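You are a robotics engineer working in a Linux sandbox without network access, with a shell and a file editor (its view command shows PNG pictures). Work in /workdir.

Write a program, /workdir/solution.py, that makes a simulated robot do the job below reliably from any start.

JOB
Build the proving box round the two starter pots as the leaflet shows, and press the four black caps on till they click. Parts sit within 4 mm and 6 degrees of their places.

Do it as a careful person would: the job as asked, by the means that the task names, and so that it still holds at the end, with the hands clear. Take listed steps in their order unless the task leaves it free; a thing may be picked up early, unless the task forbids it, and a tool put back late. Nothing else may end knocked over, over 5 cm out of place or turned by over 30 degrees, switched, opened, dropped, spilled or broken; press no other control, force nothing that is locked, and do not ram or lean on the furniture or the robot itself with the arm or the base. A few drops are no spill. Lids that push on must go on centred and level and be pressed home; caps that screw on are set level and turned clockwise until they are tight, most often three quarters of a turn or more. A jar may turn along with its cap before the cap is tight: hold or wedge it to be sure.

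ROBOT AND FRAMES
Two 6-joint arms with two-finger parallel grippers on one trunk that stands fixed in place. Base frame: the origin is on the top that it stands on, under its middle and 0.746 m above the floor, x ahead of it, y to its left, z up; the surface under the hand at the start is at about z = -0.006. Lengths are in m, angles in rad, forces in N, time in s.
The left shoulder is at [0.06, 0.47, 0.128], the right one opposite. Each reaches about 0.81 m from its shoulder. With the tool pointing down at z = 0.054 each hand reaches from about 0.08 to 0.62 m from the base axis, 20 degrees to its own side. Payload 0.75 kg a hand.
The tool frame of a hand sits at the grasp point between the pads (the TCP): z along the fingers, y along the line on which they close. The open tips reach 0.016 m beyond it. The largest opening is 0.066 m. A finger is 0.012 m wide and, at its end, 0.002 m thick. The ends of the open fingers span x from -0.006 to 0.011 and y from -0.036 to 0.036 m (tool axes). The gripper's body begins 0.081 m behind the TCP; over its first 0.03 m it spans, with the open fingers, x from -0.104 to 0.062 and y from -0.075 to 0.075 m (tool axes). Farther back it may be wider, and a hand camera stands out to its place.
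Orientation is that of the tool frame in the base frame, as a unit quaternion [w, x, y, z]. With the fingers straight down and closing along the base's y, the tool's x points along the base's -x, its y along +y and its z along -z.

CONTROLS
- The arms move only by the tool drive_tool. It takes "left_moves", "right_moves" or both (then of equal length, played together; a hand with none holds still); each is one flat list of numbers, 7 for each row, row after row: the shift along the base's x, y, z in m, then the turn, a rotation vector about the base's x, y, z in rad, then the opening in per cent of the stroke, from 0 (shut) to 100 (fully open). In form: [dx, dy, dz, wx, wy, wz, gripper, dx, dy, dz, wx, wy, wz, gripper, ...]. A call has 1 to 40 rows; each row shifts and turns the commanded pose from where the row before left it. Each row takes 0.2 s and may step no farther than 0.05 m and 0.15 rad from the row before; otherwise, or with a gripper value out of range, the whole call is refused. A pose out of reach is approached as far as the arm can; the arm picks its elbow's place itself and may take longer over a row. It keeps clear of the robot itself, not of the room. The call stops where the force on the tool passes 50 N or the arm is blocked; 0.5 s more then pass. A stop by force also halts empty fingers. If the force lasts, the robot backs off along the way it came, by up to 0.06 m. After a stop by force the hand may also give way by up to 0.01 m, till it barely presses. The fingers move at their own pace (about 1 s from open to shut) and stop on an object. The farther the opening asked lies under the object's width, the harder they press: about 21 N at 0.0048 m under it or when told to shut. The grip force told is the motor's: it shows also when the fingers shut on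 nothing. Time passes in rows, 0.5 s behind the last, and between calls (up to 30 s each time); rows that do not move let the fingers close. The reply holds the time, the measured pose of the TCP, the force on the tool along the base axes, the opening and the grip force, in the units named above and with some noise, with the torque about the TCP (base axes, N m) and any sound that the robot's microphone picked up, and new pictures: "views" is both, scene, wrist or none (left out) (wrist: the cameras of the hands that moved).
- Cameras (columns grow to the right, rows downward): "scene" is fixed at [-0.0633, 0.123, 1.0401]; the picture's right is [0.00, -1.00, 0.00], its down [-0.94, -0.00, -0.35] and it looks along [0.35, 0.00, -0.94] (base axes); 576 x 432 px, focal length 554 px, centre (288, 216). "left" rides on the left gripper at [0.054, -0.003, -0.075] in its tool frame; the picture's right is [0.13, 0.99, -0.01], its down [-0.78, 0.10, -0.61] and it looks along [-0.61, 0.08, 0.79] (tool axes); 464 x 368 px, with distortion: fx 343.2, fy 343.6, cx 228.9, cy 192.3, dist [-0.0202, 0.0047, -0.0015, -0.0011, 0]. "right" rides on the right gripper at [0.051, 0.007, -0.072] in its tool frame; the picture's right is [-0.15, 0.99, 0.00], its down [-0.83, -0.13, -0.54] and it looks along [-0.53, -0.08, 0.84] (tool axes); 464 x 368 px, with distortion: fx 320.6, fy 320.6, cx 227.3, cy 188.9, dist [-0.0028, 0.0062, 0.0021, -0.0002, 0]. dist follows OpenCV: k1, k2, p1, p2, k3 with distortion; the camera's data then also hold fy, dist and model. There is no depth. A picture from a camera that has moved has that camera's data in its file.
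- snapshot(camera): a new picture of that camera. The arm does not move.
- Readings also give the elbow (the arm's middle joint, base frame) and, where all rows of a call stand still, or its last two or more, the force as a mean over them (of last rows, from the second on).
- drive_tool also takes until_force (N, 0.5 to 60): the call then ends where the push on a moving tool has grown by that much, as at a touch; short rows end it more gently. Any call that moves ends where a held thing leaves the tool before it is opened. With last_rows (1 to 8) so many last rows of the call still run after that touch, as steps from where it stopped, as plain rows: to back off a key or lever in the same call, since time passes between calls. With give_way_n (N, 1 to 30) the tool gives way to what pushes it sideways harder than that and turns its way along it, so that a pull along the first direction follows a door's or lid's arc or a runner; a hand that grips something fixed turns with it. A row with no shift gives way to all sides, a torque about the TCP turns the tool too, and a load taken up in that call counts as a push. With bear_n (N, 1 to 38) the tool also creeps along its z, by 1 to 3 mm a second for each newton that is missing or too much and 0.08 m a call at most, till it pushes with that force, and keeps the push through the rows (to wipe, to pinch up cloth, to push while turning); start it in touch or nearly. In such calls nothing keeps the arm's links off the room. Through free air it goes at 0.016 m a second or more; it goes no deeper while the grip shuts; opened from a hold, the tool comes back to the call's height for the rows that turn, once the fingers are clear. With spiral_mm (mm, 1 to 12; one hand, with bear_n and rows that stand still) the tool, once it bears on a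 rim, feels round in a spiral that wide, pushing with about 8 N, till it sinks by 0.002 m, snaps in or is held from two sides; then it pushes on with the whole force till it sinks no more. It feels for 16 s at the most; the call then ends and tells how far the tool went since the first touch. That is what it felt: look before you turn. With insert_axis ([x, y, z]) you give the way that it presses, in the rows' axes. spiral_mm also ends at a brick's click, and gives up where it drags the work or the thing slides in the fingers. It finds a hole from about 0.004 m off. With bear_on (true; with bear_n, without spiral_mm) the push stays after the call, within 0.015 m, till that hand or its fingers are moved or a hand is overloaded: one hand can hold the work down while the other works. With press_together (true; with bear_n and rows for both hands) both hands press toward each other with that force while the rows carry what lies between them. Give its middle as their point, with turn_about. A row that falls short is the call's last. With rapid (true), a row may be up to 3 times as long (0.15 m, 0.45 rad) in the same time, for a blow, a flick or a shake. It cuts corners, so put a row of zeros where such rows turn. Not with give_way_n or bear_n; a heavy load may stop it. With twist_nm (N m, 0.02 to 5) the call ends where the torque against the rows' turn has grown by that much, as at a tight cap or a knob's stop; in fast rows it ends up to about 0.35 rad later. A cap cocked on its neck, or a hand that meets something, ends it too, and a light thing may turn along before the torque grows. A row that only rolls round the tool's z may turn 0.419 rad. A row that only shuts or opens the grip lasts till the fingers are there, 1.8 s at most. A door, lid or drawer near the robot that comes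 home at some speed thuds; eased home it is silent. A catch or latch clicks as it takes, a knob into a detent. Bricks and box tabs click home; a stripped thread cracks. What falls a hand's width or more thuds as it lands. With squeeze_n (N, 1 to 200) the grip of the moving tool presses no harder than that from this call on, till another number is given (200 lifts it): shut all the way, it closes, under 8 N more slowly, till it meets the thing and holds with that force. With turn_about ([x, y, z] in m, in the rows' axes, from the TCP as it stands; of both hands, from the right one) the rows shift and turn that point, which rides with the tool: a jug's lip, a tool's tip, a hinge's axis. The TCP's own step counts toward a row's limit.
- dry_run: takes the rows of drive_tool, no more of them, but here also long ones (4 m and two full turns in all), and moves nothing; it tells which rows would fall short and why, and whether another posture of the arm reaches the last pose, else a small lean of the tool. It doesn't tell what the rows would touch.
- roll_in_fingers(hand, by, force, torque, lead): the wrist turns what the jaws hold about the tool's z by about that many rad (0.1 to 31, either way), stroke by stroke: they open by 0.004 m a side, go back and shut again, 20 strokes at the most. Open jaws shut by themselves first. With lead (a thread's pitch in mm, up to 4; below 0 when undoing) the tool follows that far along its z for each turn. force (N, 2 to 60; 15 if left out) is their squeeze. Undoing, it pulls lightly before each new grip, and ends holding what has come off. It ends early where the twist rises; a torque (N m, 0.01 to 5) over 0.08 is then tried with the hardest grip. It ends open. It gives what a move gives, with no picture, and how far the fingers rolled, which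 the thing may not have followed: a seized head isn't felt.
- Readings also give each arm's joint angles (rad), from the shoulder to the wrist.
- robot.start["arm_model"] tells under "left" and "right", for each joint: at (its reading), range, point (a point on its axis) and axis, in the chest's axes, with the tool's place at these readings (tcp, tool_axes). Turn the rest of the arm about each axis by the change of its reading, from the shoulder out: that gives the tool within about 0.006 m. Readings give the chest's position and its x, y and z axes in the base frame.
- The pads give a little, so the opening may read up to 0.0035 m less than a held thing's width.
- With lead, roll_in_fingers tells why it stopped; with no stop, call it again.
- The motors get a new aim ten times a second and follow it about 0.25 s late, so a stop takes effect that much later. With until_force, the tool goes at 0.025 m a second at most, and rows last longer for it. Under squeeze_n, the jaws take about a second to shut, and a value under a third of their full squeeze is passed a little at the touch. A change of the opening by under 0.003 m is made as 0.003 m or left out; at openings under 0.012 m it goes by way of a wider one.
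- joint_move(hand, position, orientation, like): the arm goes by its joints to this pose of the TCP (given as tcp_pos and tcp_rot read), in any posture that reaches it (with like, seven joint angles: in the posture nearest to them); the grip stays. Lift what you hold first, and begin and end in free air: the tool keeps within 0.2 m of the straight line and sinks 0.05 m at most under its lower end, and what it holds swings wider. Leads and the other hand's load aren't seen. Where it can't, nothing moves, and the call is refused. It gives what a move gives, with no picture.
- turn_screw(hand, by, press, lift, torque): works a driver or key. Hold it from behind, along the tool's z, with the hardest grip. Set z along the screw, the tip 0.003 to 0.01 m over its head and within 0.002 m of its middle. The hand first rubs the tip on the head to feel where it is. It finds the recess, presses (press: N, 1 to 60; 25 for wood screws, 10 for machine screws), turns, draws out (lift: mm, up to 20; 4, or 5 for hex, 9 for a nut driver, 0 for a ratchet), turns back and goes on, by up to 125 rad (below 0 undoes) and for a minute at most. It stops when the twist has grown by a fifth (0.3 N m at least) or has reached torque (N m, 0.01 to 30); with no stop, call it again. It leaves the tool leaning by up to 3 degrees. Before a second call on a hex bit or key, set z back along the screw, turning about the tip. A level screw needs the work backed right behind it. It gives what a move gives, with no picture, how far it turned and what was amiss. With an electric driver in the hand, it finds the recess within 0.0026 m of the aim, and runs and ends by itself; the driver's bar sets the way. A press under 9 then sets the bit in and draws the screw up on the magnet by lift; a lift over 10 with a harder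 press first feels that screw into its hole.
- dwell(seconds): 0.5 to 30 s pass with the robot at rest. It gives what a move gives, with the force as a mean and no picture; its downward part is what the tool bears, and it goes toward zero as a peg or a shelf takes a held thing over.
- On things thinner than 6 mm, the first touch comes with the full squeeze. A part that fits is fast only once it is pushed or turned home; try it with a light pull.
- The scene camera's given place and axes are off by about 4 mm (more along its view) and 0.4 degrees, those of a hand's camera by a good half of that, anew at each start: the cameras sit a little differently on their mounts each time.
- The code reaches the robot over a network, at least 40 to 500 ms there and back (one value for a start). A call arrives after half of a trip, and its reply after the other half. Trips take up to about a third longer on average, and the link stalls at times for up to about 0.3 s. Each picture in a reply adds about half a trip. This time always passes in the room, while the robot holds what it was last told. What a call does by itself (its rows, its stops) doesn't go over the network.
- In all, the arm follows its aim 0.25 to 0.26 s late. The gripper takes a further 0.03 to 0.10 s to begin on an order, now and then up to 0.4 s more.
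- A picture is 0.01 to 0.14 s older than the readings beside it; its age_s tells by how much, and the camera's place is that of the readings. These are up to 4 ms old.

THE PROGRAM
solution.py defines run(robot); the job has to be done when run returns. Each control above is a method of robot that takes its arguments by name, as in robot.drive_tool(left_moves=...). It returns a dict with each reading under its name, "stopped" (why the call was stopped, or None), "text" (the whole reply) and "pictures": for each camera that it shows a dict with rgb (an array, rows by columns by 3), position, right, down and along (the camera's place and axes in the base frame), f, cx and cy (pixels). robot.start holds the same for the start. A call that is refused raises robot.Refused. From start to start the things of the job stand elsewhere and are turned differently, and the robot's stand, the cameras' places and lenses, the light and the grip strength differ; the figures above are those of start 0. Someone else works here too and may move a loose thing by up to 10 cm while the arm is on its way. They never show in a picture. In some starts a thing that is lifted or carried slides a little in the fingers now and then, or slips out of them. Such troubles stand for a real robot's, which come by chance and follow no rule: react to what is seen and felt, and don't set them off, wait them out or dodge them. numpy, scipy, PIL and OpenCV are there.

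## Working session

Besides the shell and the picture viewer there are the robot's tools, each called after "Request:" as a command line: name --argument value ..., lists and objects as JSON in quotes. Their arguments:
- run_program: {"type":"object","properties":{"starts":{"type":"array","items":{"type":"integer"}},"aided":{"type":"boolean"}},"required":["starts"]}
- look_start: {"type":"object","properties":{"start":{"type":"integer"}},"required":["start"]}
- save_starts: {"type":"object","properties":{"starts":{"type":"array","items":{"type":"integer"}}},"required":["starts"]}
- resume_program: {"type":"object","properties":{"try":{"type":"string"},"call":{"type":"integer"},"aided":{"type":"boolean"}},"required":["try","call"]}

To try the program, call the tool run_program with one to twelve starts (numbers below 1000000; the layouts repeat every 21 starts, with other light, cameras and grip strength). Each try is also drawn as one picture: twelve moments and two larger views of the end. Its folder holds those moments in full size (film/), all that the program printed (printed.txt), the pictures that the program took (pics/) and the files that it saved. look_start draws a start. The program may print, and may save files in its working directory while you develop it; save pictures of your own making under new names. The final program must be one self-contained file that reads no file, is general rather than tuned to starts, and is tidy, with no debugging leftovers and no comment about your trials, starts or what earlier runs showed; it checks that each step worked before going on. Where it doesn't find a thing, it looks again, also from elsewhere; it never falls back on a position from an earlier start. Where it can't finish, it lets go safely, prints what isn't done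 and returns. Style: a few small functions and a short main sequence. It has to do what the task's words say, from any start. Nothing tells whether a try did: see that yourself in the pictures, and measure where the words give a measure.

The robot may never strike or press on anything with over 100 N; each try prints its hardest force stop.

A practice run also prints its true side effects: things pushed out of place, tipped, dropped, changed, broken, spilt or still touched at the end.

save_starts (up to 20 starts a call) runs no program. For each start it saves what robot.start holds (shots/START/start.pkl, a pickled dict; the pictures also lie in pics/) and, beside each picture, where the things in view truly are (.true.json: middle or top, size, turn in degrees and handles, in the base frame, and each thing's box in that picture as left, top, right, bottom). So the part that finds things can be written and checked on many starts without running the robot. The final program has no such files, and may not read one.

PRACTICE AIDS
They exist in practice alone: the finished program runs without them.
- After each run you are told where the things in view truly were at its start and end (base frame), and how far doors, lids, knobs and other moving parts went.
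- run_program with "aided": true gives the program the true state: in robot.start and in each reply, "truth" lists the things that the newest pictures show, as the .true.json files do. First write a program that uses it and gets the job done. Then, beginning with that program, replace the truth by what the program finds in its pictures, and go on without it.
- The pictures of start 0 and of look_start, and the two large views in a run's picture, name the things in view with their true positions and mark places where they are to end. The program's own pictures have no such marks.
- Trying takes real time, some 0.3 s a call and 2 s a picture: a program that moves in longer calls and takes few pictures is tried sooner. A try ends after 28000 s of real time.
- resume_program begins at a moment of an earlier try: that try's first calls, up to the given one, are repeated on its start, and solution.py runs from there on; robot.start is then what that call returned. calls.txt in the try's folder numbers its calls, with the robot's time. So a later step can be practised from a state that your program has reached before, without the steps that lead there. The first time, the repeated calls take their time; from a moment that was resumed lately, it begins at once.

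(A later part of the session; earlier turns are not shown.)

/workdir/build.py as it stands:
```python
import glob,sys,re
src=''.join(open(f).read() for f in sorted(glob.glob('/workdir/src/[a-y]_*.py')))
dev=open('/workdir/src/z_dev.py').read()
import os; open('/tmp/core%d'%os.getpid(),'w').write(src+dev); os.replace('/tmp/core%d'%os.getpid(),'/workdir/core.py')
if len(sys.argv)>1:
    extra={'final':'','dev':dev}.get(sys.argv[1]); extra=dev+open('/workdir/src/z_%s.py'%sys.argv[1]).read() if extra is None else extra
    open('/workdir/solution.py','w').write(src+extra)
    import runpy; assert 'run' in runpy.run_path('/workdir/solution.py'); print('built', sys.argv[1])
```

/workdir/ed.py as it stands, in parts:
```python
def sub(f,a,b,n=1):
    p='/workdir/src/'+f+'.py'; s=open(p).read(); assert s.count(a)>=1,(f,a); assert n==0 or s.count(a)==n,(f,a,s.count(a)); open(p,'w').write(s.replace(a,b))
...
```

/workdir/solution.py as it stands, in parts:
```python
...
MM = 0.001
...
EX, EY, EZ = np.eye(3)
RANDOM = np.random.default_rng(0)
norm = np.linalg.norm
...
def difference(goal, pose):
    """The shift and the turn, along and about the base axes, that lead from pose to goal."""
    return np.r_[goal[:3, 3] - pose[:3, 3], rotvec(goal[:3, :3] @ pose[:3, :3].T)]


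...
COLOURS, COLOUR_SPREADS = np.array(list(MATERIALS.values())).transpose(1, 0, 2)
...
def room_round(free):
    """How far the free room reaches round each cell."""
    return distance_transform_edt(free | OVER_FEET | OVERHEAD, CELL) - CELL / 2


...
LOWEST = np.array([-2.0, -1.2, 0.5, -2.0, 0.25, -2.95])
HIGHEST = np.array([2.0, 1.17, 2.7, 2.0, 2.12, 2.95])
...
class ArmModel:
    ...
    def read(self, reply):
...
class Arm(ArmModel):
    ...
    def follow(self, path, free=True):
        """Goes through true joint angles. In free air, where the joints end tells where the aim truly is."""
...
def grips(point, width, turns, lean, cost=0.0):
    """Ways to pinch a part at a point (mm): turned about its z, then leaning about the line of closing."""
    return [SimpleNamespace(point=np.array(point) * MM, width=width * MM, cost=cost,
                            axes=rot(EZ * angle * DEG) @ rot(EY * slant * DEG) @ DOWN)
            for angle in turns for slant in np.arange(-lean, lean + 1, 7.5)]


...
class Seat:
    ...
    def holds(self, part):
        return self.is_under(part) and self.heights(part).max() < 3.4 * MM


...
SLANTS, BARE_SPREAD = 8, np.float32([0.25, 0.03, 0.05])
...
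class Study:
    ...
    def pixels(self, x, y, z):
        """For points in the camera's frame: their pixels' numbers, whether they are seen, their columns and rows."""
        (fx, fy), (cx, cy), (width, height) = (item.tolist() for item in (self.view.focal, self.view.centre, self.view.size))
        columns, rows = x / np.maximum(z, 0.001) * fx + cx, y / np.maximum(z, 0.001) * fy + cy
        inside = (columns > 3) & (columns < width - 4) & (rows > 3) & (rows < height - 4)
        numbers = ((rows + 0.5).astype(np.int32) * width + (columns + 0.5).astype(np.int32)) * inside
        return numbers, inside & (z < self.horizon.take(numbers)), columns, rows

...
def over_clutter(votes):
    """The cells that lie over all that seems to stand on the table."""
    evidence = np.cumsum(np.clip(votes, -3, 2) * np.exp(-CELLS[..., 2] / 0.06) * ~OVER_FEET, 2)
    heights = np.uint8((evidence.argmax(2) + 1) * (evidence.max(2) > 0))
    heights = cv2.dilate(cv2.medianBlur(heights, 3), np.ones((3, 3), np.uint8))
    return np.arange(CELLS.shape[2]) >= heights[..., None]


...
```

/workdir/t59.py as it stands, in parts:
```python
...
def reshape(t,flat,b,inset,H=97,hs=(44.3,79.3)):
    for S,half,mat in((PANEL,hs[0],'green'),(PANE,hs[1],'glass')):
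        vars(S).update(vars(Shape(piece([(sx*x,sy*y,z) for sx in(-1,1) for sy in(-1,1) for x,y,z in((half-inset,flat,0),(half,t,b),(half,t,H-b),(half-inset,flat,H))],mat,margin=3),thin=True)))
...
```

```bash
cd /workdir && cat src/j_handle.py
```

```text
# ---------------------------------------------------------------- keeping track

def track(views, body, shift, twist, about=None, factors=(1,), riders=()):
    """Fits a body that may have moved a little since it was last seen, or, if that fits clearly better, more."""
    world, needed = body.world, {PANE: 0.3, DISH: 0.38}.get(body.shape, 0.45)
    best = before = world.remember()
    for factor in factors:
        if needed + 0.003 * factor < 0.82:
            body.loosen(factor * np.array(shift), factor * np.array(twist), about)
            result = fit(views, [body, *riders], needed + 0.003 * factor)
            if result.good:
                best, needed = world.remember(), result.support + 0.025 + 2.5 / result.amount
            world.recall(before)
    world.recall(best)
    return best is not before


def track_seat(views, seat):
    if seat.landmarks:
        base, *riders = seat.landmarks
        for rider in riders:
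            rider.loosen((0.08, 0.08, 0.02), (0.04, 0.04, 0.3 if rider.shape is POST else 0.04))
        found = track(views, base, (0.1, 0.1, 0), (0, 0, 0.05), None, (1, 15, 50), riders)
        if not found and not riders and clearest(views, base, 1, 80):
            raise base.world.lose(base, "the base is not where it was")


def track_held(views, arm, factors=(1, 4, 12)):
    return track(views, arm.held, (0.4, 0.05, 0.4), (0.1, 0.7, 0.1), arm.hand.pose @ frame(PINCH), factors)


def still_there(views, part):
    found = track(views, part, 0.3, 0.3, frame(part.middle), (1, 8))
    return found and (part.shape is PANE or colour_match(views, part) > 0.15)


def observe(arm, seat):
    """Looks at the held part and its seat with both hands' cameras."""
    views = [arm.look(), arm.other.look()]
    track_seat(views, seat)
    return track_held(views, arm)


def observe_anew(arm, seat):
    """Looks at the held part and its seat from another side."""
    views = [arm.other.look()] if watch(arm.other, arm.held, seat) else [arm.look()]
    track_seat(views, seat)
    return track_held(views, arm, (0.2, 4, 12))


# ---------------------------------------------------------------- handling parts

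ROUGHLY, CLOSELY, FINELY = np.array([[3, 3, 8, 60, 60, 60], [1.6, 1.6, 3, 50, 50, 50], [0.9, 0.9, 3, 25, 25, 80]]) * MM


def check_on(arm, part, needed):
    """Makes sure from a few sides that a part is where it is thought to be."""
    views = views_of(arm, part.middle, (0.2, 0.32), 3) or views_of(arm, part.middle, (0.32, 0.5), 3)
    if not still_there(views, part) if views else needed:
        raise part.world.lose(part, "it is not where it was")
    return views


def approach(plan):
    """Brings the open hand near its grip and makes sure that the part is still there."""
    arm, part = plan.arm, plan.part
    make_room(arm)
    arm.opening = STROKE
    views = check_on(arm, part, False) if part.doubtful else []
    travel(arm, arm.solve(backed(part.pose @ plan.hold, STANDOFF)))
    if still_there([arm.look()], part):
        views.append(arm.view)
    else:
        views = check_on(arm, part, True)
        travel(arm, arm.solve(backed(part.pose @ plan.hold, STANDOFF)))
    if part.shape in (POST, CAP) and face_hollows(views, part):
        raise Trouble("it faces another way")


def pick(plan):
    arm, part = plan.arm, plan.part
    approach(plan)
    goal, part.origin = part.pose @ plan.hold, part.origin if part.seat else part.pose
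    arm.opening = min(plan.width + SPARE, STROKE)
    for pose, tolerances in ((backed(goal, 0.03), ROUGHLY), (goal, CLOSELY)):
        arm.glide(pose)
        arm.settle_at(pose, PINCH, tolerances)
    miss = (apply(inverse(arm.hand.pose) @ goal, PINCH) - PINCH) * (1, 0, 1)
    if norm(miss) > 3.5 * MM:
        arm.stops.append(arm.posture.angles)
        arm.glide(backed(goal, STANDOFF))
        raise Trouble("something is in the fingers' way")
    arm.open_to(0)
    if not 0.9 * plan.width - 2.6 * MM < arm.gap < plan.width + 3 * MM:
        arm.open_to(plan.width + SPARE)
        arm.glide(backed(goal, STANDOFF))
        raise part.world.lose(part, "the fingers missed it")
    part.put(arm.hand.pose @ frame(miss) @ inverse(plan.hold), arm.hand)
    play = 0.3 if part.shape.thin else 1.5
    part.loosen((1, 0.3 * play, 1), (2.5 if part.shape is DISH else play, 2, play), arm.hand.pose @ frame(PINCH))
    part.loosen((3 * part.shape.thin, 0, 0), 0, part.pose)
    arm.held = part


def lift_clear(arm):
    """Lifts the held part straight up till it is clear of its seat and its neighbours."""
    part, things = arm.held, Room(arm).things
    if seat := part.seat:
        seat.part = part.seat = None
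        arm.glide(raised(arm.hand.pose, seat.entry), 6 * MM, free=False)
    heights = np.arange(LIFT if part.pose[2, 3] < 0.1 else HOVER, 0.125, 0.01)
    gaps = (things.query(part.cloud() + (height - 8 * MM) * EZ, distance_upper_bound=5 * MM)[0].min() for height in heights)
    arm.glide(raised(arm.hand.pose, next((height for height, gap in zip(heights, gaps) if gap == np.inf), heights[0])))
    if not part.shape.thin:
        track_held([arm.look()], arm)


def carry_to(arm, seat, height):
    """The pose of the tool that puts the held part so high over its seat."""
    return raised(seat.pose, height) @ inverse(arm.held.pose) @ arm.hand.pose


def bring_over(arm, seat):
    """Carries the held part over its seat, and gives the height at which it has to be let go."""
    part = arm.held
    cost, number, early = best_release(Room(arm, part), part, inverse(part.pose) @ arm.hand.pose, seat, arm.gap)
    if cost == np.inf:
        raise Trouble("it sits badly in the fingers")
    part.relabel(inverse(part.alike[number]))
    make_room(arm)
    travel(arm, arm.solve(carry_to(arm, seat, seat.entry + HOVER)))
    down = carry_to(arm, seat, early)
    arm.intent = [angles for angles in (arm.solve(down), arm.solve(backed(down, STANDOFF))) if angles is not None]
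    watch(arm.other, part, seat)
    observe(arm, seat)
    return early


def line_up(arm, seat, failures):
    """Holds the part just above the mouth of its seat and looks till both are known well enough."""
    part = arm.held
    arm.glide(carry_to(arm, seat, seat.entry + 5 * MM))
    seen = observe(arm, seat)
    for looks in range(3):
        if not seen or looks < min(failures, 1) or looks < 2 and doubt(part, seat) > 0.65 * part.tolerances[0]:
            seen = observe_anew(arm, seat) or seen
    if not seen:
        raise Trouble("it is not to be seen in the hand")


def enter(arm, seat, failures):
    """Dips the held part into the mouth of its seat, and tells whether all its feet went in.

    A hand that bears on a rim creeps away from its shoulder, so at a shallow seat it aims a little short.
    """
    part = arm.held
    line_up(arm, seat, failures)
    aside = RANDOM.standard_normal(2) * 0.3 * MM * min(max(failures - 1, 0), 3)
    aside += seat.shallow * MM * unit(arm.shoulder[:2] - seat.pose[:2, 3])
    goal, foot = frame((*aside, 0)) @ carry_to(arm, seat, seat.entry), (inverse(arm.hand.pose) @ part.pose)[:3, 3]
    arm.settle_at(goal, foot, part.tolerances, 4.5 * MM, 20, heading(seat.pose))
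    arm.dip(seat.heights(part).mean() - seat.entry + 4 * MM, foot, min(seat.entry, 7 * MM))
    if seat.shallow:
        return seat.heights(part).mean() < 1.7 * MM or norm(difference(part.pose, seat.pose)[:2]) < MM
    observe(arm, seat)
    return seat.heights(part).max() < seat.entry - 4 * MM and norm(difference(part.pose, seat.pose)[:2]) < 3 * MM


def lower(arm, seat, goal):
    """Slides the part down its seat in short stages; where it sticks, the hand eases off and lines it up anew."""
    part, jams = arm.held, 0
    while jams < 4:
        before = seat.heights(part).mean()
        stage = max(before - 14 * MM, goal)
        arm.glide(carry_to(arm, seat, stage), 8 * MM, free=False)
        height = seat.heights(part).mean()
        if stage == goal and height < max(goal, 0) + 3 * MM:
            return
        if height > (before + stage) / 2:
            jams += 1
            arm.glide(carry_to(arm, seat, height + 2 * MM), free=False)
            observe(arm, seat)
    if height > max(goal + 6 * MM, 0.4 * seat.entry):
        raise Trouble("it jams in its seat")


def release(arm, ground):
    part, arm.held, arm.intent = arm.held, None, []
    part.attach(ground)
    arm.send([arm.aim_for(arm.posture.readings)])
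    arm.open_to(arm.gap + RELEASE + 2 * MM)
    arm.glide(backed(arm.hand.pose, STANDOFF))


def inspect(arm, part, seat):
    """Finds out where a part has come to rest in its seat. A sheet that slid down its grooves is still in them."""
    fall, thin, seen = max(seat.heights(part).mean(), 0), part.shape.thin, False
    part.put(raised(seat.pose, fall / 5), seat.ground)
    part.loosen((0.6, 0.6, 1 + 0.4 * fall / MM), 0.3 if thin else (0.7, 0.7, 1.5))
    for looks in range(3):
        views = [arm.other.look()] if looks and watch(arm.other, part, seat) else [arm.look(), arm.other.look()]
        track_seat(views, seat)
        seen = track(views, part, 1, 1, factors=(0,) if thin and seat.guides else (0, 3)) or seen
        if seen and doubt(part, seat) < 0.8 * MM and (looks or seat.holds(part)):
            break
    if not seen and not thin:
        raise part.world.lose(part, "it is not where it was let go")


def place(arm, seat):
    """Puts the held part into a seat and lets go."""
    lift_clear(arm)
    early = bring_over(arm, seat)
    if not any(enter(arm, seat, failures) for failures in range(8)):
        raise Trouble("it does not go in")
    lower(arm, seat, early or -2 * MM)
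    release(arm, seat.ground)


def move(plan):
    """Picks a part up and seats it. If that fails twice, the part is put back."""
    arm, part, clicks = plan.arm, plan.part, plan.part.world.clicks
    pick(plan)
    for seat in [plan.seat] * 2 + [spot(part, part.origin)] * 2:
        try:
            place(arm, seat)
            seat.fast = part.world.clicks > clicks
            return inspect(arm, part, seat)
        except Trouble:
            if not arm.held:
                arm.glide(raised(arm.hand.pose, LIFT))
                raise
    set_down(arm)
    raise part.world.lose(part, "it could not be seated")


def set_down(arm):
    """Lowers the held part till something bears it, and lets go."""
    with contextlib.suppress(Trouble):
        height = np.inf
        while arm.hand.pose[2, 3] < height - 4 * MM:
            height = arm.hand.pose[2, 3]
            arm.glide(raised(arm.hand.pose, -12 * MM), free=False)
    if arm.held:
        release(arm, arm.world.table)


def touch(arm, target, point):
    """Brings a point of the hand down on a target."""
    goal = target @ frame(-point)
    arm.glide(raised(goal, 5 * MM))
    arm.settle_at(goal, point, FINELY, 5 * MM, 12)
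    arm.dip(apply(arm.hand.pose, point)[2] - target[2, 3] + 2.5 * MM, point)


def lowest_tip(axes):
    """The point with which the shut fingertips, held this way, meet a level face."""
    return TIP - np.clip(axes[2, 0] / 0.08, -1, 1) * 4.6 * MM * EX


def push_home(part, seat, hardest):
    """Bears on the middle of a part's top with the shut fingertips, harder and harder till it clicks."""
    corners = part.shape.corners
    top = corners[corners[:, 2] > part.shape.high[2] - 0.1 * MM].mean(0) * part.scale
    poses = [frame(apply(part.pose, top), grip.axes) @ frame(-lowest_tip(grip.axes))
             for grip in grips((0, 0, 0), 0, range(0, 360, 30), 45)]
    choices = [(*best_posture(Room(arm, part), poses, 0, HOVER), arm) for arm in part.world.arms]
    cost, number, arm = min(choices, key=lambda choice: choice[0])
    if cost == np.inf:
        raise Trouble("its top is out of reach")
    axes = poses[number][:3, :3]
    make_room(arm)
    arm.opening = 0
    travel(arm, arm.solve(raised(poses[number], HOVER)))
    arm.intent = [arm.solve(backed(poses[number], STANDOFF))]
    watch(arm.other, part, seat)
    views = [arm.look(), arm.other.look()]
    track_seat(views, seat)
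    track(views, part, 0.3, 0.3)
    touch(arm, frame(apply(part.pose, top), axes), lowest_tip(axes))
    arm.bear(hardest, lowest_tip(axes))
    arm.glide(backed(poses[number], STANDOFF))
    inspect(arm, part, seat)
```

```bash
cd /workdir && for f in src/[a-y]_*.py; do awk 'length>120 {print FILENAME": "FNR": "$0}' $f; done; cat ed.py
```

```text
src/d_vision.py: 142:     strength = (0.7 * power ** 2 / (power ** 2 + 200) + 0.3 * power / (power + 200)) * np.minimum(2 * ndtr(agreement), 1)
src/e_arm.py: 69:         return angles if angles is not None and (np.maximum(LOWEST - angles, angles - HIGHEST) < reserve).all() else None
src/e_arm.py: 181:         """Lowers a point of the hand by the shoulder alone, so that the other joints stay put, then further on plumb."""
src/e_arm.py: 186:         self.follow([angles + min(stage, depth) * swing + max(stage - depth, 0) * plumb for stage in stages], free=False)
src/f_plan.py: 69:     lengths = [max(norm(step[:3] * (0.5, 0.45, 0.35)) / 0.045, norm(difference(*poses)[3:]) / 0.13, abs(step).max() / 0.2)
src/f_plan.py: 105:         aside = np.clip(start + RANDOM.normal(0, (0.3, 0.1, 0.1, 0.3, 0.3, 0.5)), LOWEST, HIGHEST) if attempt > 30 else start
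src/h_parts.py: 27:     CAP: (24, PIN_TOP - POST_TOP - LID_TOP, 0.9, grips((0, 0, 11.5), 20, [0], 135) + grips((0, 0, 5), 20, [0], 180, 0.5)),
src/h_parts.py: 49:         self.tolerances = np.array([along, across, 2.5, 25, 25, 50 if count > 2 else along / max(norm(sole), 0.02)]) * MM
src/h_parts.py: 107:         errors = min((difference(part.pose @ alike, self.nominal) for alike in part.alike), key=lambda step: norm(step[3:]))
src/i_moves.py: 60:                     best = SimpleNamespace(cost=cost, part=part, seat=seat, arm=room.arm, width=width, hold=holds[number])
src/i_moves.py: 106:     best = min((plans[row][column] for row, column in zip(*linear_sum_assignment(costs ** 2))), key=lambda plan: plan.cost)
src/j_handle.py: 114:     gaps = (things.query(part.cloud() + (height - 8 * MM) * EZ, distance_upper_bound=5 * MM)[0].min() for height in heights)
src/k_find.py: 18:     """For each line of sight: some points on the shape's edges, and some on its faces with their materials and normals."""
src/k_find.py: 48:         """For each pixel: above 0 where it shows something unknown, below 0 on the ground, its shadows or known things."""
src/k_find.py: 50:         patches = cv2.connectedComponents(np.uint8(self.smooth & (self.plain > 0.0004)).reshape(view.size[::-1]))[1].ravel()
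src/k_find.py: 66:         (fx, fy), (cx, cy), (width, height) = (item.tolist() for item in (self.view.focal, self.view.centre, self.view.size))
src/k_find.py: 85:     distances = [cv2.distanceTransform(np.uint8(~edges | (abs(np.sin(slants - k * np.pi / SLANTS)) > 0.4)), cv2.DIST_L2, 3)
src/k_find.py: 119:         numbers, shown, x, y = study.pixels(*(turned @ points[sight].swapaxes(1, 2) + local[near, :, None]).swapaxes(0, 1))
src/k_find.py: 154:         alike = likeness(study.colours[numbers[shown], None], COLOURS[materials] - 0.2 * EX, COLOUR_SPREADS[materials] + 0.1 * EX)
src/k_find.py: 197:         middles, axes = middles[best] + shifts * (1, 1, 0.6), Rotation.from_rotvec(turns * sway).as_matrix() @ axes[best]
src/k_find.py: 246:     """Turns the frame of a post or a cap till its grooves or its hole are where the views show them; tells if it did."""
src/l_survey.py: 79:     world.off_clutter = room_round(over_clutter(world.clutter - 1.5) | (heights < np.where(world.off_kit < 0.03, 0.13, 0.05)))
def sub(f,a,b,n=1):
    p='/workdir/src/'+f+'.py'; s=open(p).read(); assert s.count(a)>=1,(f,a); assert n==0 or s.count(a)==n,(f,a,s.count(a)); open(p,'w').write(s.replace(a,b))
def fn(f,name,new,indent=''):
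    "replace a def/class block"
    import re
    p='/workdir/src/'+f+'.py'; L=open(p).read().split('\n')
    i=[k for k,l in enumerate(L) if re.match(indent+r'(def|class) '+name+r'\b',l)]; assert len(i)==1,(name,i); i=i[0]; j=i+1
    while j<len(L) and (not L[j].strip() or L[j].startswith(indent+' ')): j+=1
    while not L[j-1].strip(): j-=1
    while L[i-1].startswith(indent+'@'): i-=1
    if not new:
        while i and not L[i-1].strip(): i-=1
    open(p,'w').write('\n'.join(L[:i]+(new.strip('\n').split('\n') if new else [])+L[j:]))
```

```bash
cd /workdir && cat src/k_find.py src/l_survey.py
```

```text
# ---------------------------------------------------------------- finding things in pictures

BENCH = np.moveaxis(np.mgrid[-0.04:0.72:0.004, -0.76:0.76:0.004, :1], 0, -1)[:, :, 0]
SIGHTS = unit(np.array([cell for cell in itertools.product(range(-2, 3), repeat=3) if 2 in np.abs(cell)]))
EDGES, AHEAD, FACES = slice(0, 28), slice(28, 56), slice(56, 70)
SLANTS, BARE_SPREAD = 8, np.float32([0.25, 0.03, 0.05])

# Which of its own axes may point up where a part is laid out, and where it has fallen.
LAID = {THERMOMETER: (EX, -EZ, EZ)}
FALLEN = {POST: (EX, -EX, EY, -EY), CAP: (EX,), RYE: (EX, -EX, EY, -EY), WHEAT: (EX, -EX, EY, -EY)}
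FAINT = (DISH, POST, PANEL, PANE, TUBE, LEAFLET)


@functools.cache
def sketches(shape):
    """For each line of sight: some points on the shape's edges, and some on its faces with their materials and normals."""
    drawn = []
    for eye in shape.middle + SIGHTS * (0.35 + shape.radius):
        index = shape.contour(eye)
        toward = shape.points[index] - eye
        index = index[shape.cast(eye, unit(toward))[0] > norm(toward, axis=1) - 2 * MM]
        index = index[np.linspace(0, len(index) - 1, 28).astype(int)] if len(index) else np.zeros(28, int)
        rays = unit(RANDOM.uniform(shape.low, shape.high, (200, 3)) - eye)
        reach, plane = shape.cast(eye, rays)
        hits = np.resize(np.flatnonzero(reach < np.inf), 14)
        material = shape.materials[shape.owner[plane[hits]]]
        if shape is PANE:
            material[::2] = MATERIAL["glass before table"]
        on_faces = eye + (np.minimum(reach, 1)[:, None] * rays)[hits]
        points = np.vstack([shape.points[index], (shape.points + shape.strides)[index], on_faces])
        drawn.append((np.float32(points - shape.middle), material, shape.planes[plane[hits], :3]))
    return [np.array(item) for item in zip(*drawn)]


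class Study:
    """What a search needs to know of each pixel of a view."""

    def __init__(self, view, ground):
        self.view, self.colours, self.distances = view, view.colours.reshape(-1, 3), edge_distances(view)
        self.plain = np.float16(likeness(self.colours[:, None], ground, BARE_SPREAD).max(1))
        self.smooth = self.distances.min(0) > 16
        self.bare = self.smooth & (self.plain > 0.2)
        self.hide([], 0)

    def strangeness(self):
        """For each pixel: above 0 where it shows something unknown, below 0 on the ground, its shadows or known things."""
        view = self.view
        patches = cv2.connectedComponents(np.uint8(self.smooth & (self.plain > 0.0004)).reshape(view.size[::-1]))[1].ravel()
        shadowed = (np.bincount(patches, self.bare) > 0.2 * np.bincount(patches))[patches]
        known = view.covered(view.world.bodies, 15).ravel()
        return np.select([known, self.bare, shadowed, self.plain > 0.2], [-0.6, -1.3, -0.7, 0.3], 1)

    def hide(self, bodies, margin):
        """From now on, all that lies behind the robot, or behind or just before these bodies, counts as unseen."""
        view, (width, height) = self.view, self.view.size.tolist()
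        rays = view.rays(np.mgrid[1.5:height:4, 1.5:width:4][::-1].reshape(2, -1).T)
        reach = cast([body.frozen() for body in bodies], view.pose[:3, 3], rays).reach
        depths = np.minimum(reach, 9) * (rays @ view.pose[:3, 2]) - margin
        depths = cv2.resize(depths.reshape(-1, (width + 2) // 4), (width, height), interpolation=cv2.INTER_NEAREST)
        self.horizon = np.float16(np.where(view.covered(view.robot, 7), -9, depths)).ravel()

    def pixels(self, x, y, z):
        """For points in the camera's frame: their pixels' numbers, whether they are seen, their columns and rows."""
        (fx, fy), (cx, cy), (width, height) = (item.tolist() for item in (self.view.focal, self.view.centre, self.view.size))
        columns, rows = x / np.maximum(z, 0.001) * fx + cx, y / np.maximum(z, 0.001) * fy + cy
        inside = (columns > 3) & (columns < width - 4) & (rows > 3) & (rows < height - 4)
        numbers = ((rows + 0.5).astype(np.int32) * width + (columns + 0.5).astype(np.int32)) * inside
        return numbers, inside & (z < self.horizon.take(numbers)), columns, rows

    def look_up(self, points):
        return self.pixels(*np.moveaxis(apply(inverse(self.view.pose), points), -1, 0))[:2]


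def edge_distances(view):
    """For each slant and pixel: how many quarter pixels it is to an edge of that slant."""
    colours = view.colours / np.hypot((0.015, 0.009, 0.012), 2 * view.grain).astype(np.float32)
    colours[..., 1] = 1.7 * cv2.GaussianBlur(colours[..., 1], (0, 0), 1.2)
    across, down = (cv2.Sobel(colours, -1, *order, scale=12.5) for order in ((1, 0), (0, 1)))
    strongest = (across ** 2 + down ** 2).argmax(2)[..., None]
    across, down = (np.take_along_axis(slopes, strongest, 2)[..., 0] for slopes in (across, down))
    edges = cv2.Canny(across.astype(np.int16), down.astype(np.int16), 80, 150, L2gradient=True) > 0
    slants = np.arctan2(across, -down)
    distances = [cv2.distanceTransform(np.uint8(~edges | (abs(np.sin(slants - k * np.pi / SLANTS)) > 0.4)), cv2.DIST_L2, 3)
                 for k in range(SLANTS)]
    return (4 * np.minimum(distances, 63)).astype(np.uint8).reshape(SLANTS, -1)


def ground_colours(views):
    """The colours that the table and the mats have in these views."""
    colours, found = np.vstack([view.colours[::9, ::9].reshape(-1, 3) for view in views]), []
    for material in (MATERIAL["table"], MATERIAL["mat"]):
        colour = COLOURS[material]
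        for spread in np.geomspace(1.5 * COLOUR_SPREADS[material], BARE_SPREAD, 8):
            colour = np.average(colours, 0, likeness(colours, colour, 0.6 * spread) + 1e-12)
        found.append(colour)
    return np.float32(found)


def studied(views):
    grounds = {arm: ground_colours([view for view in views if view.arm is arm]) for arm in {view.arm for view in views}}
    return [Study(view, grounds[view.arm]) for view in views]


def likeness(colours, expected, spreads):
    return np.exp(((colours - expected) / spreads) ** 2 @ np.full(3, -0.15, np.float32))


def rough_scores(studies, part, middles, axes, blur):
    """For many poses of a part: how well the views show its edges and colours there."""
    sums, (points, materials, normals) = np.zeros((4, len(middles))), sketches(part.shape)
    for study in studies:
        view, pose = study.view, study.view.pose
        local = np.float32((middles - pose[:3, 3]) @ pose[:3, :3])
        near = np.flatnonzero((local[:, 2] > 0.05) & view.shows(view.project(middles), -300 * part.shape.radius))
        turned = np.float32(part.scale * pose[:3, :3].T @ axes[near])
        sight = ((local[near, None] @ turned)[:, 0] @ SIGHTS.T).argmin(1)
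        numbers, shown, x, y = study.pixels(*(turned @ points[sight].swapaxes(1, 2) + local[near, :, None]).swapaxes(0, 1))
        slants = np.rint(np.arctan2(y[:, AHEAD] - y[:, EDGES], x[:, AHEAD] - x[:, EDGES]) * (SLANTS / np.pi))
        distances = study.distances[slants.astype(np.int32) % SLANTS, numbers[:, EDGES]]
        closeness = np.maximum(1 - distances / (4 + float(4 * blur * view.focal[0]) / local[near, 2:]), 0)
        colours = shaded(materials[sight], normals[sight] @ axes[near].swapaxes(1, 2))
        alike = likeness(study.colours.take(numbers[:, FACES], 0), colours, COLOUR_SPREADS[materials[sight]])
        terms = (closeness * shown[:, EDGES], shown[:, EDGES], alike * shown[:, FACES], shown[:, FACES])
        sums[:, near] += np.array([term.mean(1) for term in terms]) * (0.4 / norm(local[near], axis=1)) ** 2
    return sums[0] / (sums[1] + 0.3) * np.sqrt(sums[2] / (sums[3] + 0.3))


def busy_spots(studies):
    """The spots of the table near which something unknown seems to stand."""
    votes = np.zeros(BENCH.shape[:2])
    for study in studies:
        numbers, shown = study.look_up(BENCH)
        votes += shown * np.where(study.bare[numbers], -2, 1)
    return BENCH[cv2.dilate(np.uint8(votes > 0), np.ones((9, 9), np.uint8)) > 0]


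def promising_spots(studies, part, spots, pitch):
    """Those of these places for its middle that show the part's colours, best first. Over the box they lie higher."""
    for body in part.world.bodies:
        local = apply(inverse(body.pose), spots)
        if body.shape is LEAFLET:
            spots = spots[(abs(local[:, 0]) > body.shape.high[0] + 0.02) | (local[:, 1] < 0)]
        elif body.shape in (BASE, LID):
            over = (abs(local) < body.shape.high * body.scale)[:, :2].all(1)
            top = body.pose[2, 3] + body.shape.pieces[0].corners[:, 2].max() * body.scale
            spots = np.vstack([spots, spots[over] + (top - part.world.table.pose[2, 3] - 3 * MM) * EZ])
    materials, votes = np.unique(part.shape.materials), np.zeros(len(spots))
    if part.shape is PANE:
        materials = [*materials, MATERIAL["glass before table"]]
    for study in studies:
        numbers, shown = study.look_up(spots)
        alike = likeness(study.colours[numbers[shown], None], COLOURS[materials] - 0.2 * EX, COLOUR_SPREADS[materials] + 0.1 * EX)
        votes[shown] += alike.max(1) - 0.35 - 0.2 * study.bare[numbers[shown]]
    spots = spots[np.argsort(-votes)[:(votes > 0).sum()]]
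    return spots[np.sort(np.unique(np.floor(spots / pitch) @ (1, 1e3, 1e6), return_index=True)[1])]


def resting_poses(studies, part, ups, pitch):
    """A grid of the poses in which the part may rest, as its middles and axes."""
    middles, axes, busy = [], [], busy_spots(studies) + part.world.table.pose[:3, 3] + MAT_TOP / 2 * MM * EZ
    for up in ups:
        lying = facing_up(up)
        corners = (part.shape.corners - part.shape.middle) @ lying.T * part.scale
        sweep = 2 * np.pi / (len(part.alike) if up[2] else 1)
        count = math.ceil(sweep * norm(corners[:, :2], axis=1).max() / (1.5 * pitch))
        spots = promising_spots(studies, part, busy - corners[:, 2].min() * EZ, pitch)[:30000 // count]
        for angle in np.arange(count) * sweep / count:
            middles.append(spots)
            axes.append(np.broadcast_to(rot(EZ * angle) @ lying, (len(spots), 3, 3)))
    return np.vstack(middles), np.vstack(axes)


def distinct(middles, scores, spacing, count):
    """The numbers of the best scores whose places lie apart."""
    chosen, left = [], np.argsort(-scores)
    while len(left) and len(chosen) < count:
        chosen.append(left[0])
        left = left[norm(middles[left] - middles[left[0]], axis=1) > spacing]
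    return chosen


def likely_poses(studies, part, ups):
    """The poses at which the views look most like the part, best first."""
    radius = part.shape.radius
    pitch = min(3 * MM + radius / 9, 25 * MM)
    middles, axes = resting_poses(studies, part, ups, pitch)
    if not len(middles):
        return []
    scores = np.concatenate([rough_scores(studies, part, middles[k:k + 3000], axes[k:k + 3000], 1.5 * pitch)
                             for k in range(0, len(middles), 3000)])
    sway = np.array([0.3, 0.3, 6 if part.shape is POST else 2]) / max(radius, 0.03)
    for blur, count in zip(np.geomspace(1.3 * pitch, 2 * MM, 7), (70, 35, 20, 15, 12, 12, 12)):
        best = np.repeat(distinct(middles, scores, 1.2 * pitch, count), 30)
        shifts, turns = 0.015 * blur * RANDOM.standard_normal((2, len(best), 3)) * (np.arange(len(best)) % 30)[:, None]
        middles, axes = middles[best] + shifts * (1, 1, 0.6), Rotation.from_rotvec(turns * sway).as_matrix() @ axes[best]
        scores = rough_scores(studies, part, middles, axes, blur)
        best = scores.reshape(-1, 30).argmax(1) + np.arange(0, len(best), 30)
        middles, axes, scores = middles[best], axes[best], scores[best]
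    return [(scores[k], frame(middles[k], axes[k]) @ frame(-part.shape.middle * part.scale))
            for k in distinct(middles, scores, 2.2 * pitch, 12)]


def colour_match(views, part):
    """How well the pixels on the part have the colours of its materials rather than of what is behind it."""
    matches = [np.zeros(3)]
    for view in views:
        points = RANDOM.permutation(part.cloud())[:300]
        pixels = view.project(points + 2.5 * MM * unit(part.middle - points))
        pixels, solids = np.rint(pixels[view.shows(pixels)]).astype(int), view.scenery(part)
        hits = [cast(solids[first:], view.pose[:3, 3], view.rays(pixels)) for first in (0, 1)]
        alike, behind = (likeness(view.colours[pixels[:, 1], pixels[:, 0]], shaded(hit.material, hit.normal),
                                  COLOUR_SPREADS[hit.material]) * (hit.solid >= 0) for hit in hits)
        matches.append(np.maximum(alike - 0.5 * behind, 0)[hits[0].solid == 0])
    return np.concatenate(matches).mean()


def clearest(views, part, count=5, least=2):
    """The views that show most of the part."""
    amounts = np.array([visible_edges(view, part).weight.sum() for view in views])
    return [views[k] for k in np.argsort(-amounts)[:count] if amounts[k] > least]


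def levelled(pose, shape):
    """The pose turned about the part's middle till one of its axes is upright."""
    up = pose[:3, abs(pose[2, :3]).argmax()]
    middle = frame(apply(pose, shape.middle))
    return middle @ turn(np.cross(up, EZ) * np.sign(up[2])) @ inverse(middle) @ pose


def darkness(views, part, spots):
    """How clearly the views show the middle one of each three spots on a part darker than the other two."""
    total = 0.0
    for view in views:
        pixels, toward = view.project(spots), spots - view.pose[:3, 3]
        gaps = cast(view.scenery(part), view.pose[:3, 3], unit(toward)).reach - norm(toward, axis=1)
        seen = (view.shows(pixels) & (abs(gaps) < MM)).reshape(-1, 3).all(1)
        left, middle, right = np.log(view.sample(pixels)[:, 0] + 10).reshape(-1, 3).T
        width = norm(pixels[::3] - pixels[1::3], axis=1)
        total += seen * np.clip(width - 1.5, 0, 5) @ np.clip(np.minimum(left, right) - middle - 0.05, -0.06, 0.12)
    return total


def face_hollows(views, part):
    """Turns the frame of a post or a cap till its grooves or its hole are where the views show them; tells if it did."""
    if part.shape is POST:
        rows = [(7.6, POST_TOP)] * 2 + [(10, height) for height in (108, 90, 70, 50)]
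        spots = [(x, y, z) for x, z in rows for y in (-6, 0, 6)]
        spots += [(y, x, z) for x, y, z in spots]
        twists = QUARTER_TURNS
    else:
        spots = [rot(EZ * angle) @ (x, 0, 0) for angle in np.arange(6) * np.pi / 6 for x in (-6.5, 0.8, 6.5)]
        twists = [frame(), frame(CAP.high * EZ * part.scale, rot(EX * np.pi))]
    scores = np.array([darkness(views, part, apply(part.pose @ twist, np.array(spots) * MM * part.scale))
                       for twist in twists])
    turned = scores.max() > scores[0] + (2.2 if part.shape is CAP and part.pose[2, 2] > 0.5 else 0.2)
    if turned:
        part.relabel(twists[scores.argmax()])
    return turned


def try_pose(views, part, pose, tilt):
    """Fits the part from about this pose, and tells how well it matches the views then."""
    part.put(pose, part.world.table)
    girth = norm((part.cloud() - part.middle)[:, :2], axis=1).max()
    part.loosen(2 + part.shape.radius / 0.06, (tilt, tilt, 2 + 0.2 / girth), frame(part.middle))
    return fit(views, [part], 0).support * (0.9 if part.shape is PANE else math.sqrt(colour_match(views, part)))


def best_way(views, part, pose):
    """The best of the ways in which the part can stand at about this pose."""
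    world, middle = part.world, frame(apply(pose, part.shape.middle * part.scale))
    part.put(pose, world.table)
    views, memory, trials = clearest(views, part), world.remember(), [SimpleNamespace(score=0)]
    if views and part.shape is POST:
        try_pose(views, part, pose, 2)
        face_hollows(views, part)
        pose = part.pose
        world.recall(memory)
    ways = [(levelled(pose, part.shape), 1), (pose, 4)]
    if part.shape is LID or abs(pose[2, 2]) < 0.5:
        ways.append((middle @ turn(EZ * np.pi) @ inverse(middle) @ ways[0][0], 1))
    for guess, tilt in ways if views else ():
        score = try_pose(views, part, guess, tilt) - 0.005 * tilt
        trials.append(SimpleNamespace(score=score, views=views, pose=part.pose, tilt=tilt))
        world.recall(memory)
    return max(trials, key=lambda trial: trial.score)


def overlaps(part, pose):
    """Whether another thing is known to be where the upper half of the part would be."""
    points = apply(pose, part.shape.cloud * part.scale)
    known = cKDTree(np.vstack([body.cloud() for body in part.world.bodies]), balanced_tree=False)
    gaps = known.query(points[points[:, 2] >= np.median(points[:, 2])], distance_upper_bound=7 * MM)[0]
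    return np.isfinite(gaps).mean() > 0.3


def find(studies, shape, count, fallen=False, amid=False):
    """Looks for so many more things of this shape, if asked also fallen or amid others, and adds them to the world."""
    views, world = [study.view for study in studies], studies[0].view.world
    probe, found = Part(world, shape), []
    for study in studies:
        study.hide([body for body in world.bodies if body.shape is not PANE], -0.05 if amid else 0.04)
    guesses = likely_poses(studies, probe, LAID.get(shape, (EZ,)) + (FALLEN.get(shape, ()) if fallen else ()))
    guesses = [pose for score, pose in guesses if score > 0.1 and not overlaps(probe, pose)]
    for way in sorted((best_way(views, probe, pose) for pose in guesses[:count + 3]), key=lambda way: -way.score):
        margin = way.score - (0.38 if shape in FAINT else 0.45)
        if len(found) < count and margin > 0 and not overlaps(probe, way.pose):
            found.append(Part(world, shape, doubtful=fallen or amid or margin < 0.06))
            try_pose(way.views, found[-1], way.pose, way.tilt)
            if shape in (RYE, WHEAT) and heading(found[-1].pose) > 0:
                found[-1].relabel(turn(EZ * np.pi))
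            world.bodies.append(found[-1])
    return found


# ---------------------------------------------------------------- taking stock

KIT = ((LEAFLET, 1), (LID, 1), (SHELF, 1), (RYE, 1), (WHEAT, 1), (DISH, 1), (PANEL, 2), (POST, 4), (PANE, 2), (CAP, 4),
       (THERMOMETER, 1), (TUBE, 1))


def tour_stops(arm):
    for waist, near, far, way in ((-0.05, 0.17, 0.3, 1), (-0.65, 0.22, 0.38, -1), (-1.3, 0.28, 0.38, 1)):
        outward = frame(arm.shoulder * (1, 1, 0), rot(EZ * np.sign(arm.shoulder[1]) * waist))
        for reach, roll in ((far, -2.2), (far, -0.4), (near, 0.4), (far, 2.2)):
            axes = rot(EZ * (way * roll + RANDOM.uniform(-0.2, 0.2))) @ rot(EY * 0.1) @ DOWN
            if (angles := arm.solve(outward @ frame((reach, 0, ALOFT), axes))) is not None:
                yield angles


def tour(arm):
    """Views of the arm's half of the table, from high up and from several sides."""
    make_room(arm)
    park(arm)
    arm.opening, views = STROKE, []
    with contextlib.suppress(Trouble):
        for stop in tour_stops(arm):
            arm.traverse(joint_path(arm, [arm.posture.angles, stop]))
            views.append(arm.look(lasting=True))
    return views


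def views_of(arm, focus, distances, count):
    """Some views of a place, from wherever the arm can get."""
    make_room(arm)
    return [arm.look(lasting=True) for _ in range(count) if reach_any(arm, viewpoints(arm, focus, distances, (5, 50)))]


def find_base(studies, base):
    """Finds the base, its front toward the robot; its edges also tell the arms' errors."""
    views, world = [study.view for study in studies], base.world
    guesses = [(*guess, study.view) for study in studies for guess in likely_poses([study], base, (EZ,))[:1]]
    for _, pose, view in sorted(guesses, key=lambda guess: -guess[0])[:5]:
        base.put(frame((*pose[:2, 3], world.table.pose[2, 3]), rot(EZ * (heading(pose) % np.pi - np.pi))), world.table)
        base.loosen((25, 25, 0), (0, 0, 4))
        if fit([view], [base], 0.6).good:
            for other in clearest([item for item in views if item is not view], base, len(views), 40):
                fit([other], [base], 0.6)
            return world.bodies.append(base)
    raise Trouble("the base is not to be seen")


def survey(base):
    """Looks all over the table and at the base."""
    world = base.world
    views = [view for arm in world.arms for view in tour(arm)]
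    if base not in world.bodies:
        find_base(studied(views), base)
    for arm in world.arms[::-1]:
        for view in views_of(arm, base.middle, (0.42, 0.55), 3):
            fit([view], [base], 0.6)
            fit([view], view.fingers)
            views.append(view)
    return studied(views)


def over_clutter(votes):
    """The cells that lie over all that seems to stand on the table."""
    evidence = np.cumsum(np.clip(votes, -3, 2) * np.exp(-CELLS[..., 2] / 0.06) * ~OVER_FEET, 2)
    heights = np.uint8((evidence.argmax(2) + 1) * (evidence.max(2) > 0))
    heights = cv2.dilate(cv2.medianBlur(heights, 3), np.ones((3, 3), np.uint8))
    return np.arange(CELLS.shape[2]) >= heights[..., None]


def free_room(base):
    """Frees the room near the kit for the arms, as far as it was seen to be empty."""
    world, heights = base.world, CELLS[..., 2]
    kit = np.vstack([body.cloud()[::5, :2] for body in world.bodies if body.shape is not LEAFLET])
    world.off_kit = np.minimum(world.off_kit, cKDTree(kit).query(CELLS[:, :, :1, :2])[0])
    near = (world.off_kit < 0.2) & (abs(apply(inverse(base.pose), CELLS)[..., :2]) < (0.76, 0.33)).all(-1)
    world.off_unknown = room_round(near & (over_clutter(world.clutter + 0.7) | (world.off_kit < 0.04)))
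    world.off_clutter = room_round(over_clutter(world.clutter - 1.5) | (heights < np.where(world.off_kit < 0.03, 0.13, 0.05)))


def take_stock(base):
    studies = survey(base)
    for shape, count in KIT:
        find(studies, shape, count)
    for study in studies:
        study.hide([], 0)
        numbers, shown = study.look_up(CELLS)
        base.world.clutter += shown * study.strangeness()[numbers]
    free_room(base)
    return True


def look_again(base, shape, count):
    """Looks for missing parts: round the place where one was lost, else all over the table."""
    world = base.world
    focus, world.lost, studies = world.lost, None, []
    if focus is not None and base in world.bodies:
        nearest = min(world.arms, key=lambda arm: norm(arm.shoulder - focus))
        studies = studied(views_of(nearest, focus, (0.33, 0.48), 5))
    studies = studies or survey(base)
    for fallen, amid in ((False, False), (True, False), (False, True), (True, True)):
        if not count or find(studies, shape, count, fallen, amid):
            break
    free_room(base)
```

```bash
cd /workdir && python3 build.py final && cp solution.py /tmp/before.py && mkdir -p bak/r27 && cp src/*.py bak/r27/ && cat > e1.py <<'EOF'
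from ed import *
sub('d_vision','''    strength = (0.7 * power ** 2 / (power ** 2 + 200) + 0.3 * power / (power + 200)) * np.minimum(2 * ndtr(agreement), 1)
''','''    strength = ((0.7 * power ** 2 / (power ** 2 + 200) + 0.3 * power / (power + 200))
                * np.minimum(2 * ndtr(agreement), 1))
''')
sub('e_arm','''        return angles if angles is not None and (np.maximum(LOWEST - angles, angles - HIGHEST) < reserve).all() else None
''','''        within = angles is not None and (np.maximum(LOWEST - angles, angles - HIGHEST) < reserve).all()
        return angles if within else None
''')
sub('e_arm','by the shoulder alone, so that the other joints stay put, then further on plumb.','by the shoulder alone, so that the other joints stay put, then on plumb.')
sub('e_arm','''        self.follow([angles + min(stage, depth) * swing + max(stage - depth, 0) * plumb for stage in stages], free=False)
''','''        self.follow([angles + min(stage, depth) * swing + max(stage - depth, 0) * plumb for stage in stages],
                    free=False)
''')
sub('f_plan','''norm(difference(*poses)[3:]) / 0.13, abs(step).max() / 0.2)
''','''norm(difference(*poses)[3:]) / 0.13,
                   abs(step).max() / 0.2)
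''')
sub('f_plan','''        aside = np.clip(start + RANDOM.normal(0, (0.3, 0.1, 0.1, 0.3, 0.3, 0.5)), LOWEST, HIGHEST) if attempt > 30 else start
''','''        aside = (np.clip(start + RANDOM.normal(0, (0.3, 0.1, 0.1, 0.3, 0.3, 0.5)), LOWEST, HIGHEST)
                 if attempt > 30 else start)
''')
sub('h_parts','''LID_TOP, 0.9, grips((0, 0, 11.5)''','''LID_TOP, 0.9,
          grips((0, 0, 11.5)''')
sub('h_parts','''        self.tolerances = np.array([along, across, 2.5, 25, 25, 50 if count > 2 else along / max(norm(sole), 0.02)]) * MM
''','''        twist = 50 if count > 2 else along / max(norm(sole), 0.02)
        self.tolerances = np.array([along, across, 2.5, 25, 25, twist]) * MM
''')
sub('h_parts','''for alike in part.alike), key=lambda step: norm(step[3:]))''','''for alike in part.alike),
                     key=lambda step: norm(step[3:]))''')
sub('i_moves','''arm=room.arm, width=width, hold=holds[number])''','''arm=room.arm, width=width,
                                           hold=holds[number])''')
sub('i_moves','''    best = min((plans[row][column] for row, column in zip(*linear_sum_assignment(costs ** 2))), key=lambda plan: plan.cost)
''','''    pairs = zip(*linear_sum_assignment(costs ** 2))
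    best = min((plans[row][column] for row, column in pairs), key=lambda plan: plan.cost)
''')
sub('j_handle','''distance_upper_bound=5 * MM)[0].min() for height in heights)''','''distance_upper_bound=5 * MM)[0].min()
            for height in heights)''')
sub('k_find',"For each line of sight: some points on the shape's edges, and some on its faces with their materials and normals.","For each line of sight: points on the shape's edges, and points on its faces with their materials and normals.")
sub('k_find',"above 0 where it shows something unknown, below 0 on the ground, its shadows or known things.","above 0 on something unknown, below 0 on the ground, its shadows or known things.")
sub('k_find','''        patches = cv2.connectedComponents(np.uint8(self.smooth & (self.plain > 0.0004)).reshape(view.size[::-1]))[1].ravel()
''','''        even = np.uint8(self.smooth & (self.plain > 0.0004)).reshape(view.size[::-1])
        patches = cv2.connectedComponents(even)[1].ravel()
''')
sub('k_find','''        (fx, fy), (cx, cy), (width, height) = (item.tolist() for item in (self.view.focal, self.view.centre, self.view.size))
''','''        view = self.view
        (fx, fy), (cx, cy), (width, height) = (item.tolist() for item in (view.focal, view.centre, view.size))
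''')
sub('k_find','''    distances = [cv2.distanceTransform(np.uint8(~edges | (abs(np.sin(slants - k * np.pi / SLANTS)) > 0.4)), cv2.DIST_L2, 3)
                 for k in range(SLANTS)]
''','''    blanks = [np.uint8(~edges | (abs(np.sin(slants - k * np.pi / SLANTS)) > 0.4)) for k in range(SLANTS)]
    distances = [cv2.distanceTransform(blank, cv2.DIST_L2, 3) for blank in blanks]
''')
sub('k_find','''        numbers, shown, x, y = study.pixels(*(turned @ points[sight].swapaxes(1, 2) + local[near, :, None]).swapaxes(0, 1))
''','''        placed = turned @ points[sight].swapaxes(1, 2) + local[near, :, None]
        numbers, shown, x, y = study.pixels(*placed.swapaxes(0, 1))
''')
sub('k_find','''COLOURS[materials] - 0.2 * EX, COLOUR_SPREADS[materials] + 0.1 * EX)''','''COLOURS[materials] - 0.2 * EX,
                         COLOUR_SPREADS[materials] + 0.1 * EX)''')
sub('k_find','''        middles, axes = middles[best] + shifts * (1, 1, 0.6), Rotation.from_rotvec(turns * sway).as_matrix() @ axes[best]
''','''        middles = middles[best] + shifts * (1, 1, 0.6)
        axes = Rotation.from_rotvec(turns * sway).as_matrix() @ axes[best]
''')
sub('k_find',"Turns the frame of a post or a cap till its grooves or its hole are where the views show them; tells if it did.","Turns a post's or a cap's frame till its grooves or its hole are where the views show them; tells if it did.")
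sub('l_survey','''    world.off_clutter = room_round(over_clutter(world.clutter - 1.5) | (heights < np.where(world.off_kit < 0.03, 0.13, 0.05)))
''','''    low = heights < np.where(world.off_kit < 0.03, 0.13, 0.05)
    world.off_clutter = room_round(over_clutter(world.clutter - 1.5) | low)
''')
EOF
python3 e1.py && python3 build.py final && awk 'length>120 {print FNR": "length": "$0}' solution.py; python3 - <<'EOF'
import ast,difflib
a,b=(ast.unparse(ast.parse(open(f).read())).split('\n') for f in ('/tmp/before.py','/workdir/solution.py'))
for l in difflib.unified_diff(a,b,lineterm='',n=0):
    if l[0] in '+-': print(l[:170])
EOF
```

```text
built final
built final
--- 
+++ 
-        return angles if angles is not None and (np.maximum(LOWEST - angles, angles - HIGHEST) < reserve).all() else None
+        within = angles is not None and (np.maximum(LOWEST - angles, angles - HIGHEST) < reserve).all()
+        return angles if within else None
-        """Lowers a point of the hand by the shoulder alone, so that the other joints stay put, then further on plumb."""
+        """Lowers a point of the hand by the shoulder alone, so that the other joints stay put, then on plumb."""
-        self.tolerances = np.array([along, across, 2.5, 25, 25, 50 if count > 2 else along / max(norm(sole), 0.02)]) * MM
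+        twist = 50 if count > 2 else along / max(norm(sole), 0.02)
+        self.tolerances = np.array([along, across, 2.5, 25, 25, twist]) * MM
-    best = min((plans[row][column] for row, column in zip(*linear_sum_assignment(costs ** 2))), key=lambda plan: plan.cost)
+    pairs = zip(*linear_sum_assignment(costs ** 2))
+    best = min((plans[row][column] for row, column in pairs), key=lambda plan: plan.cost)
-    """For each line of sight: some points on the shape's edges, and some on its faces with their materials and normals."""
+    """For each line of sight: points on the shape's edges, and points on its faces with their materials and normals."""
-        """For each pixel: above 0 where it shows something unknown, below 0 on the ground, its shadows or known things."""
+        """For each pixel: above 0 on something unknown, below 0 on the ground, its shadows or known things."""
-        patches = cv2.connectedComponents(np.uint8(self.smooth & (self.plain > 0.0004)).reshape(view.size[::-1]))[1].ravel()
+        even = np.uint8(self.smooth & (self.plain > 0.0004)).reshape(view.size[::-1])
+        patches = cv2.connectedComponents(even)[1].ravel()
-        (fx, fy), (cx, cy), (width, height) = (item.tolist() for item in (self.view.focal, self.view.centre, self.view.size))
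+        view = self.view
+        (fx, fy), (cx, cy), (width, height) = (item.tolist() for item in (view.focal, view.centre, view.size))
-    distances = [cv2.distanceTransform(np.uint8(~edges | (abs(np.sin(slants - k * np.pi / SLANTS)) > 0.4)), cv2.DIST_L2, 3) for k in range(SLANTS)]
+    blanks = [np.uint8(~edges | (abs(np.sin(slants - k * np.pi / SLANTS)) > 0.4)) for k in range(SLANTS)]
+    distances = [cv2.distanceTransform(blank, cv2.DIST_L2, 3) for blank in blanks]
-        numbers, shown, x, y = study.pixels(*(turned @ points[sight].swapaxes(1, 2) + local[near, :, None]).swapaxes(0, 1))
+        placed = turned @ points[sight].swapaxes(1, 2) + local[near, :, None]
+        numbers, shown, x, y = study.pixels(*placed.swapaxes(0, 1))
-        middles, axes = (middles[best] + shifts * (1, 1, 0.6), Rotation.from_rotvec(turns * sway).as_matrix() @ axes[best])
+        middles = middles[best] + shifts * (1, 1, 0.6)
+        axes = Rotation.from_rotvec(turns * sway).as_matrix() @ axes[best]
-    """Turns the frame of a post or a cap till its grooves or its hole are where the views show them; tells if it did."""
+    """Turns a post's or a cap's frame till its grooves or its hole are where the views show them; tells if it did."""
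-    world.off_clutter = room_round(over_clutter(world.clutter - 1.5) | (heights < np.where(world.off_kit < 0.03, 0.13, 0.05)))
+    low = heights < np.where(world.off_kit < 0.03, 0.13, 0.05)
+    world.off_clutter = room_round(over_clutter(world.clutter - 1.5) | low)
```

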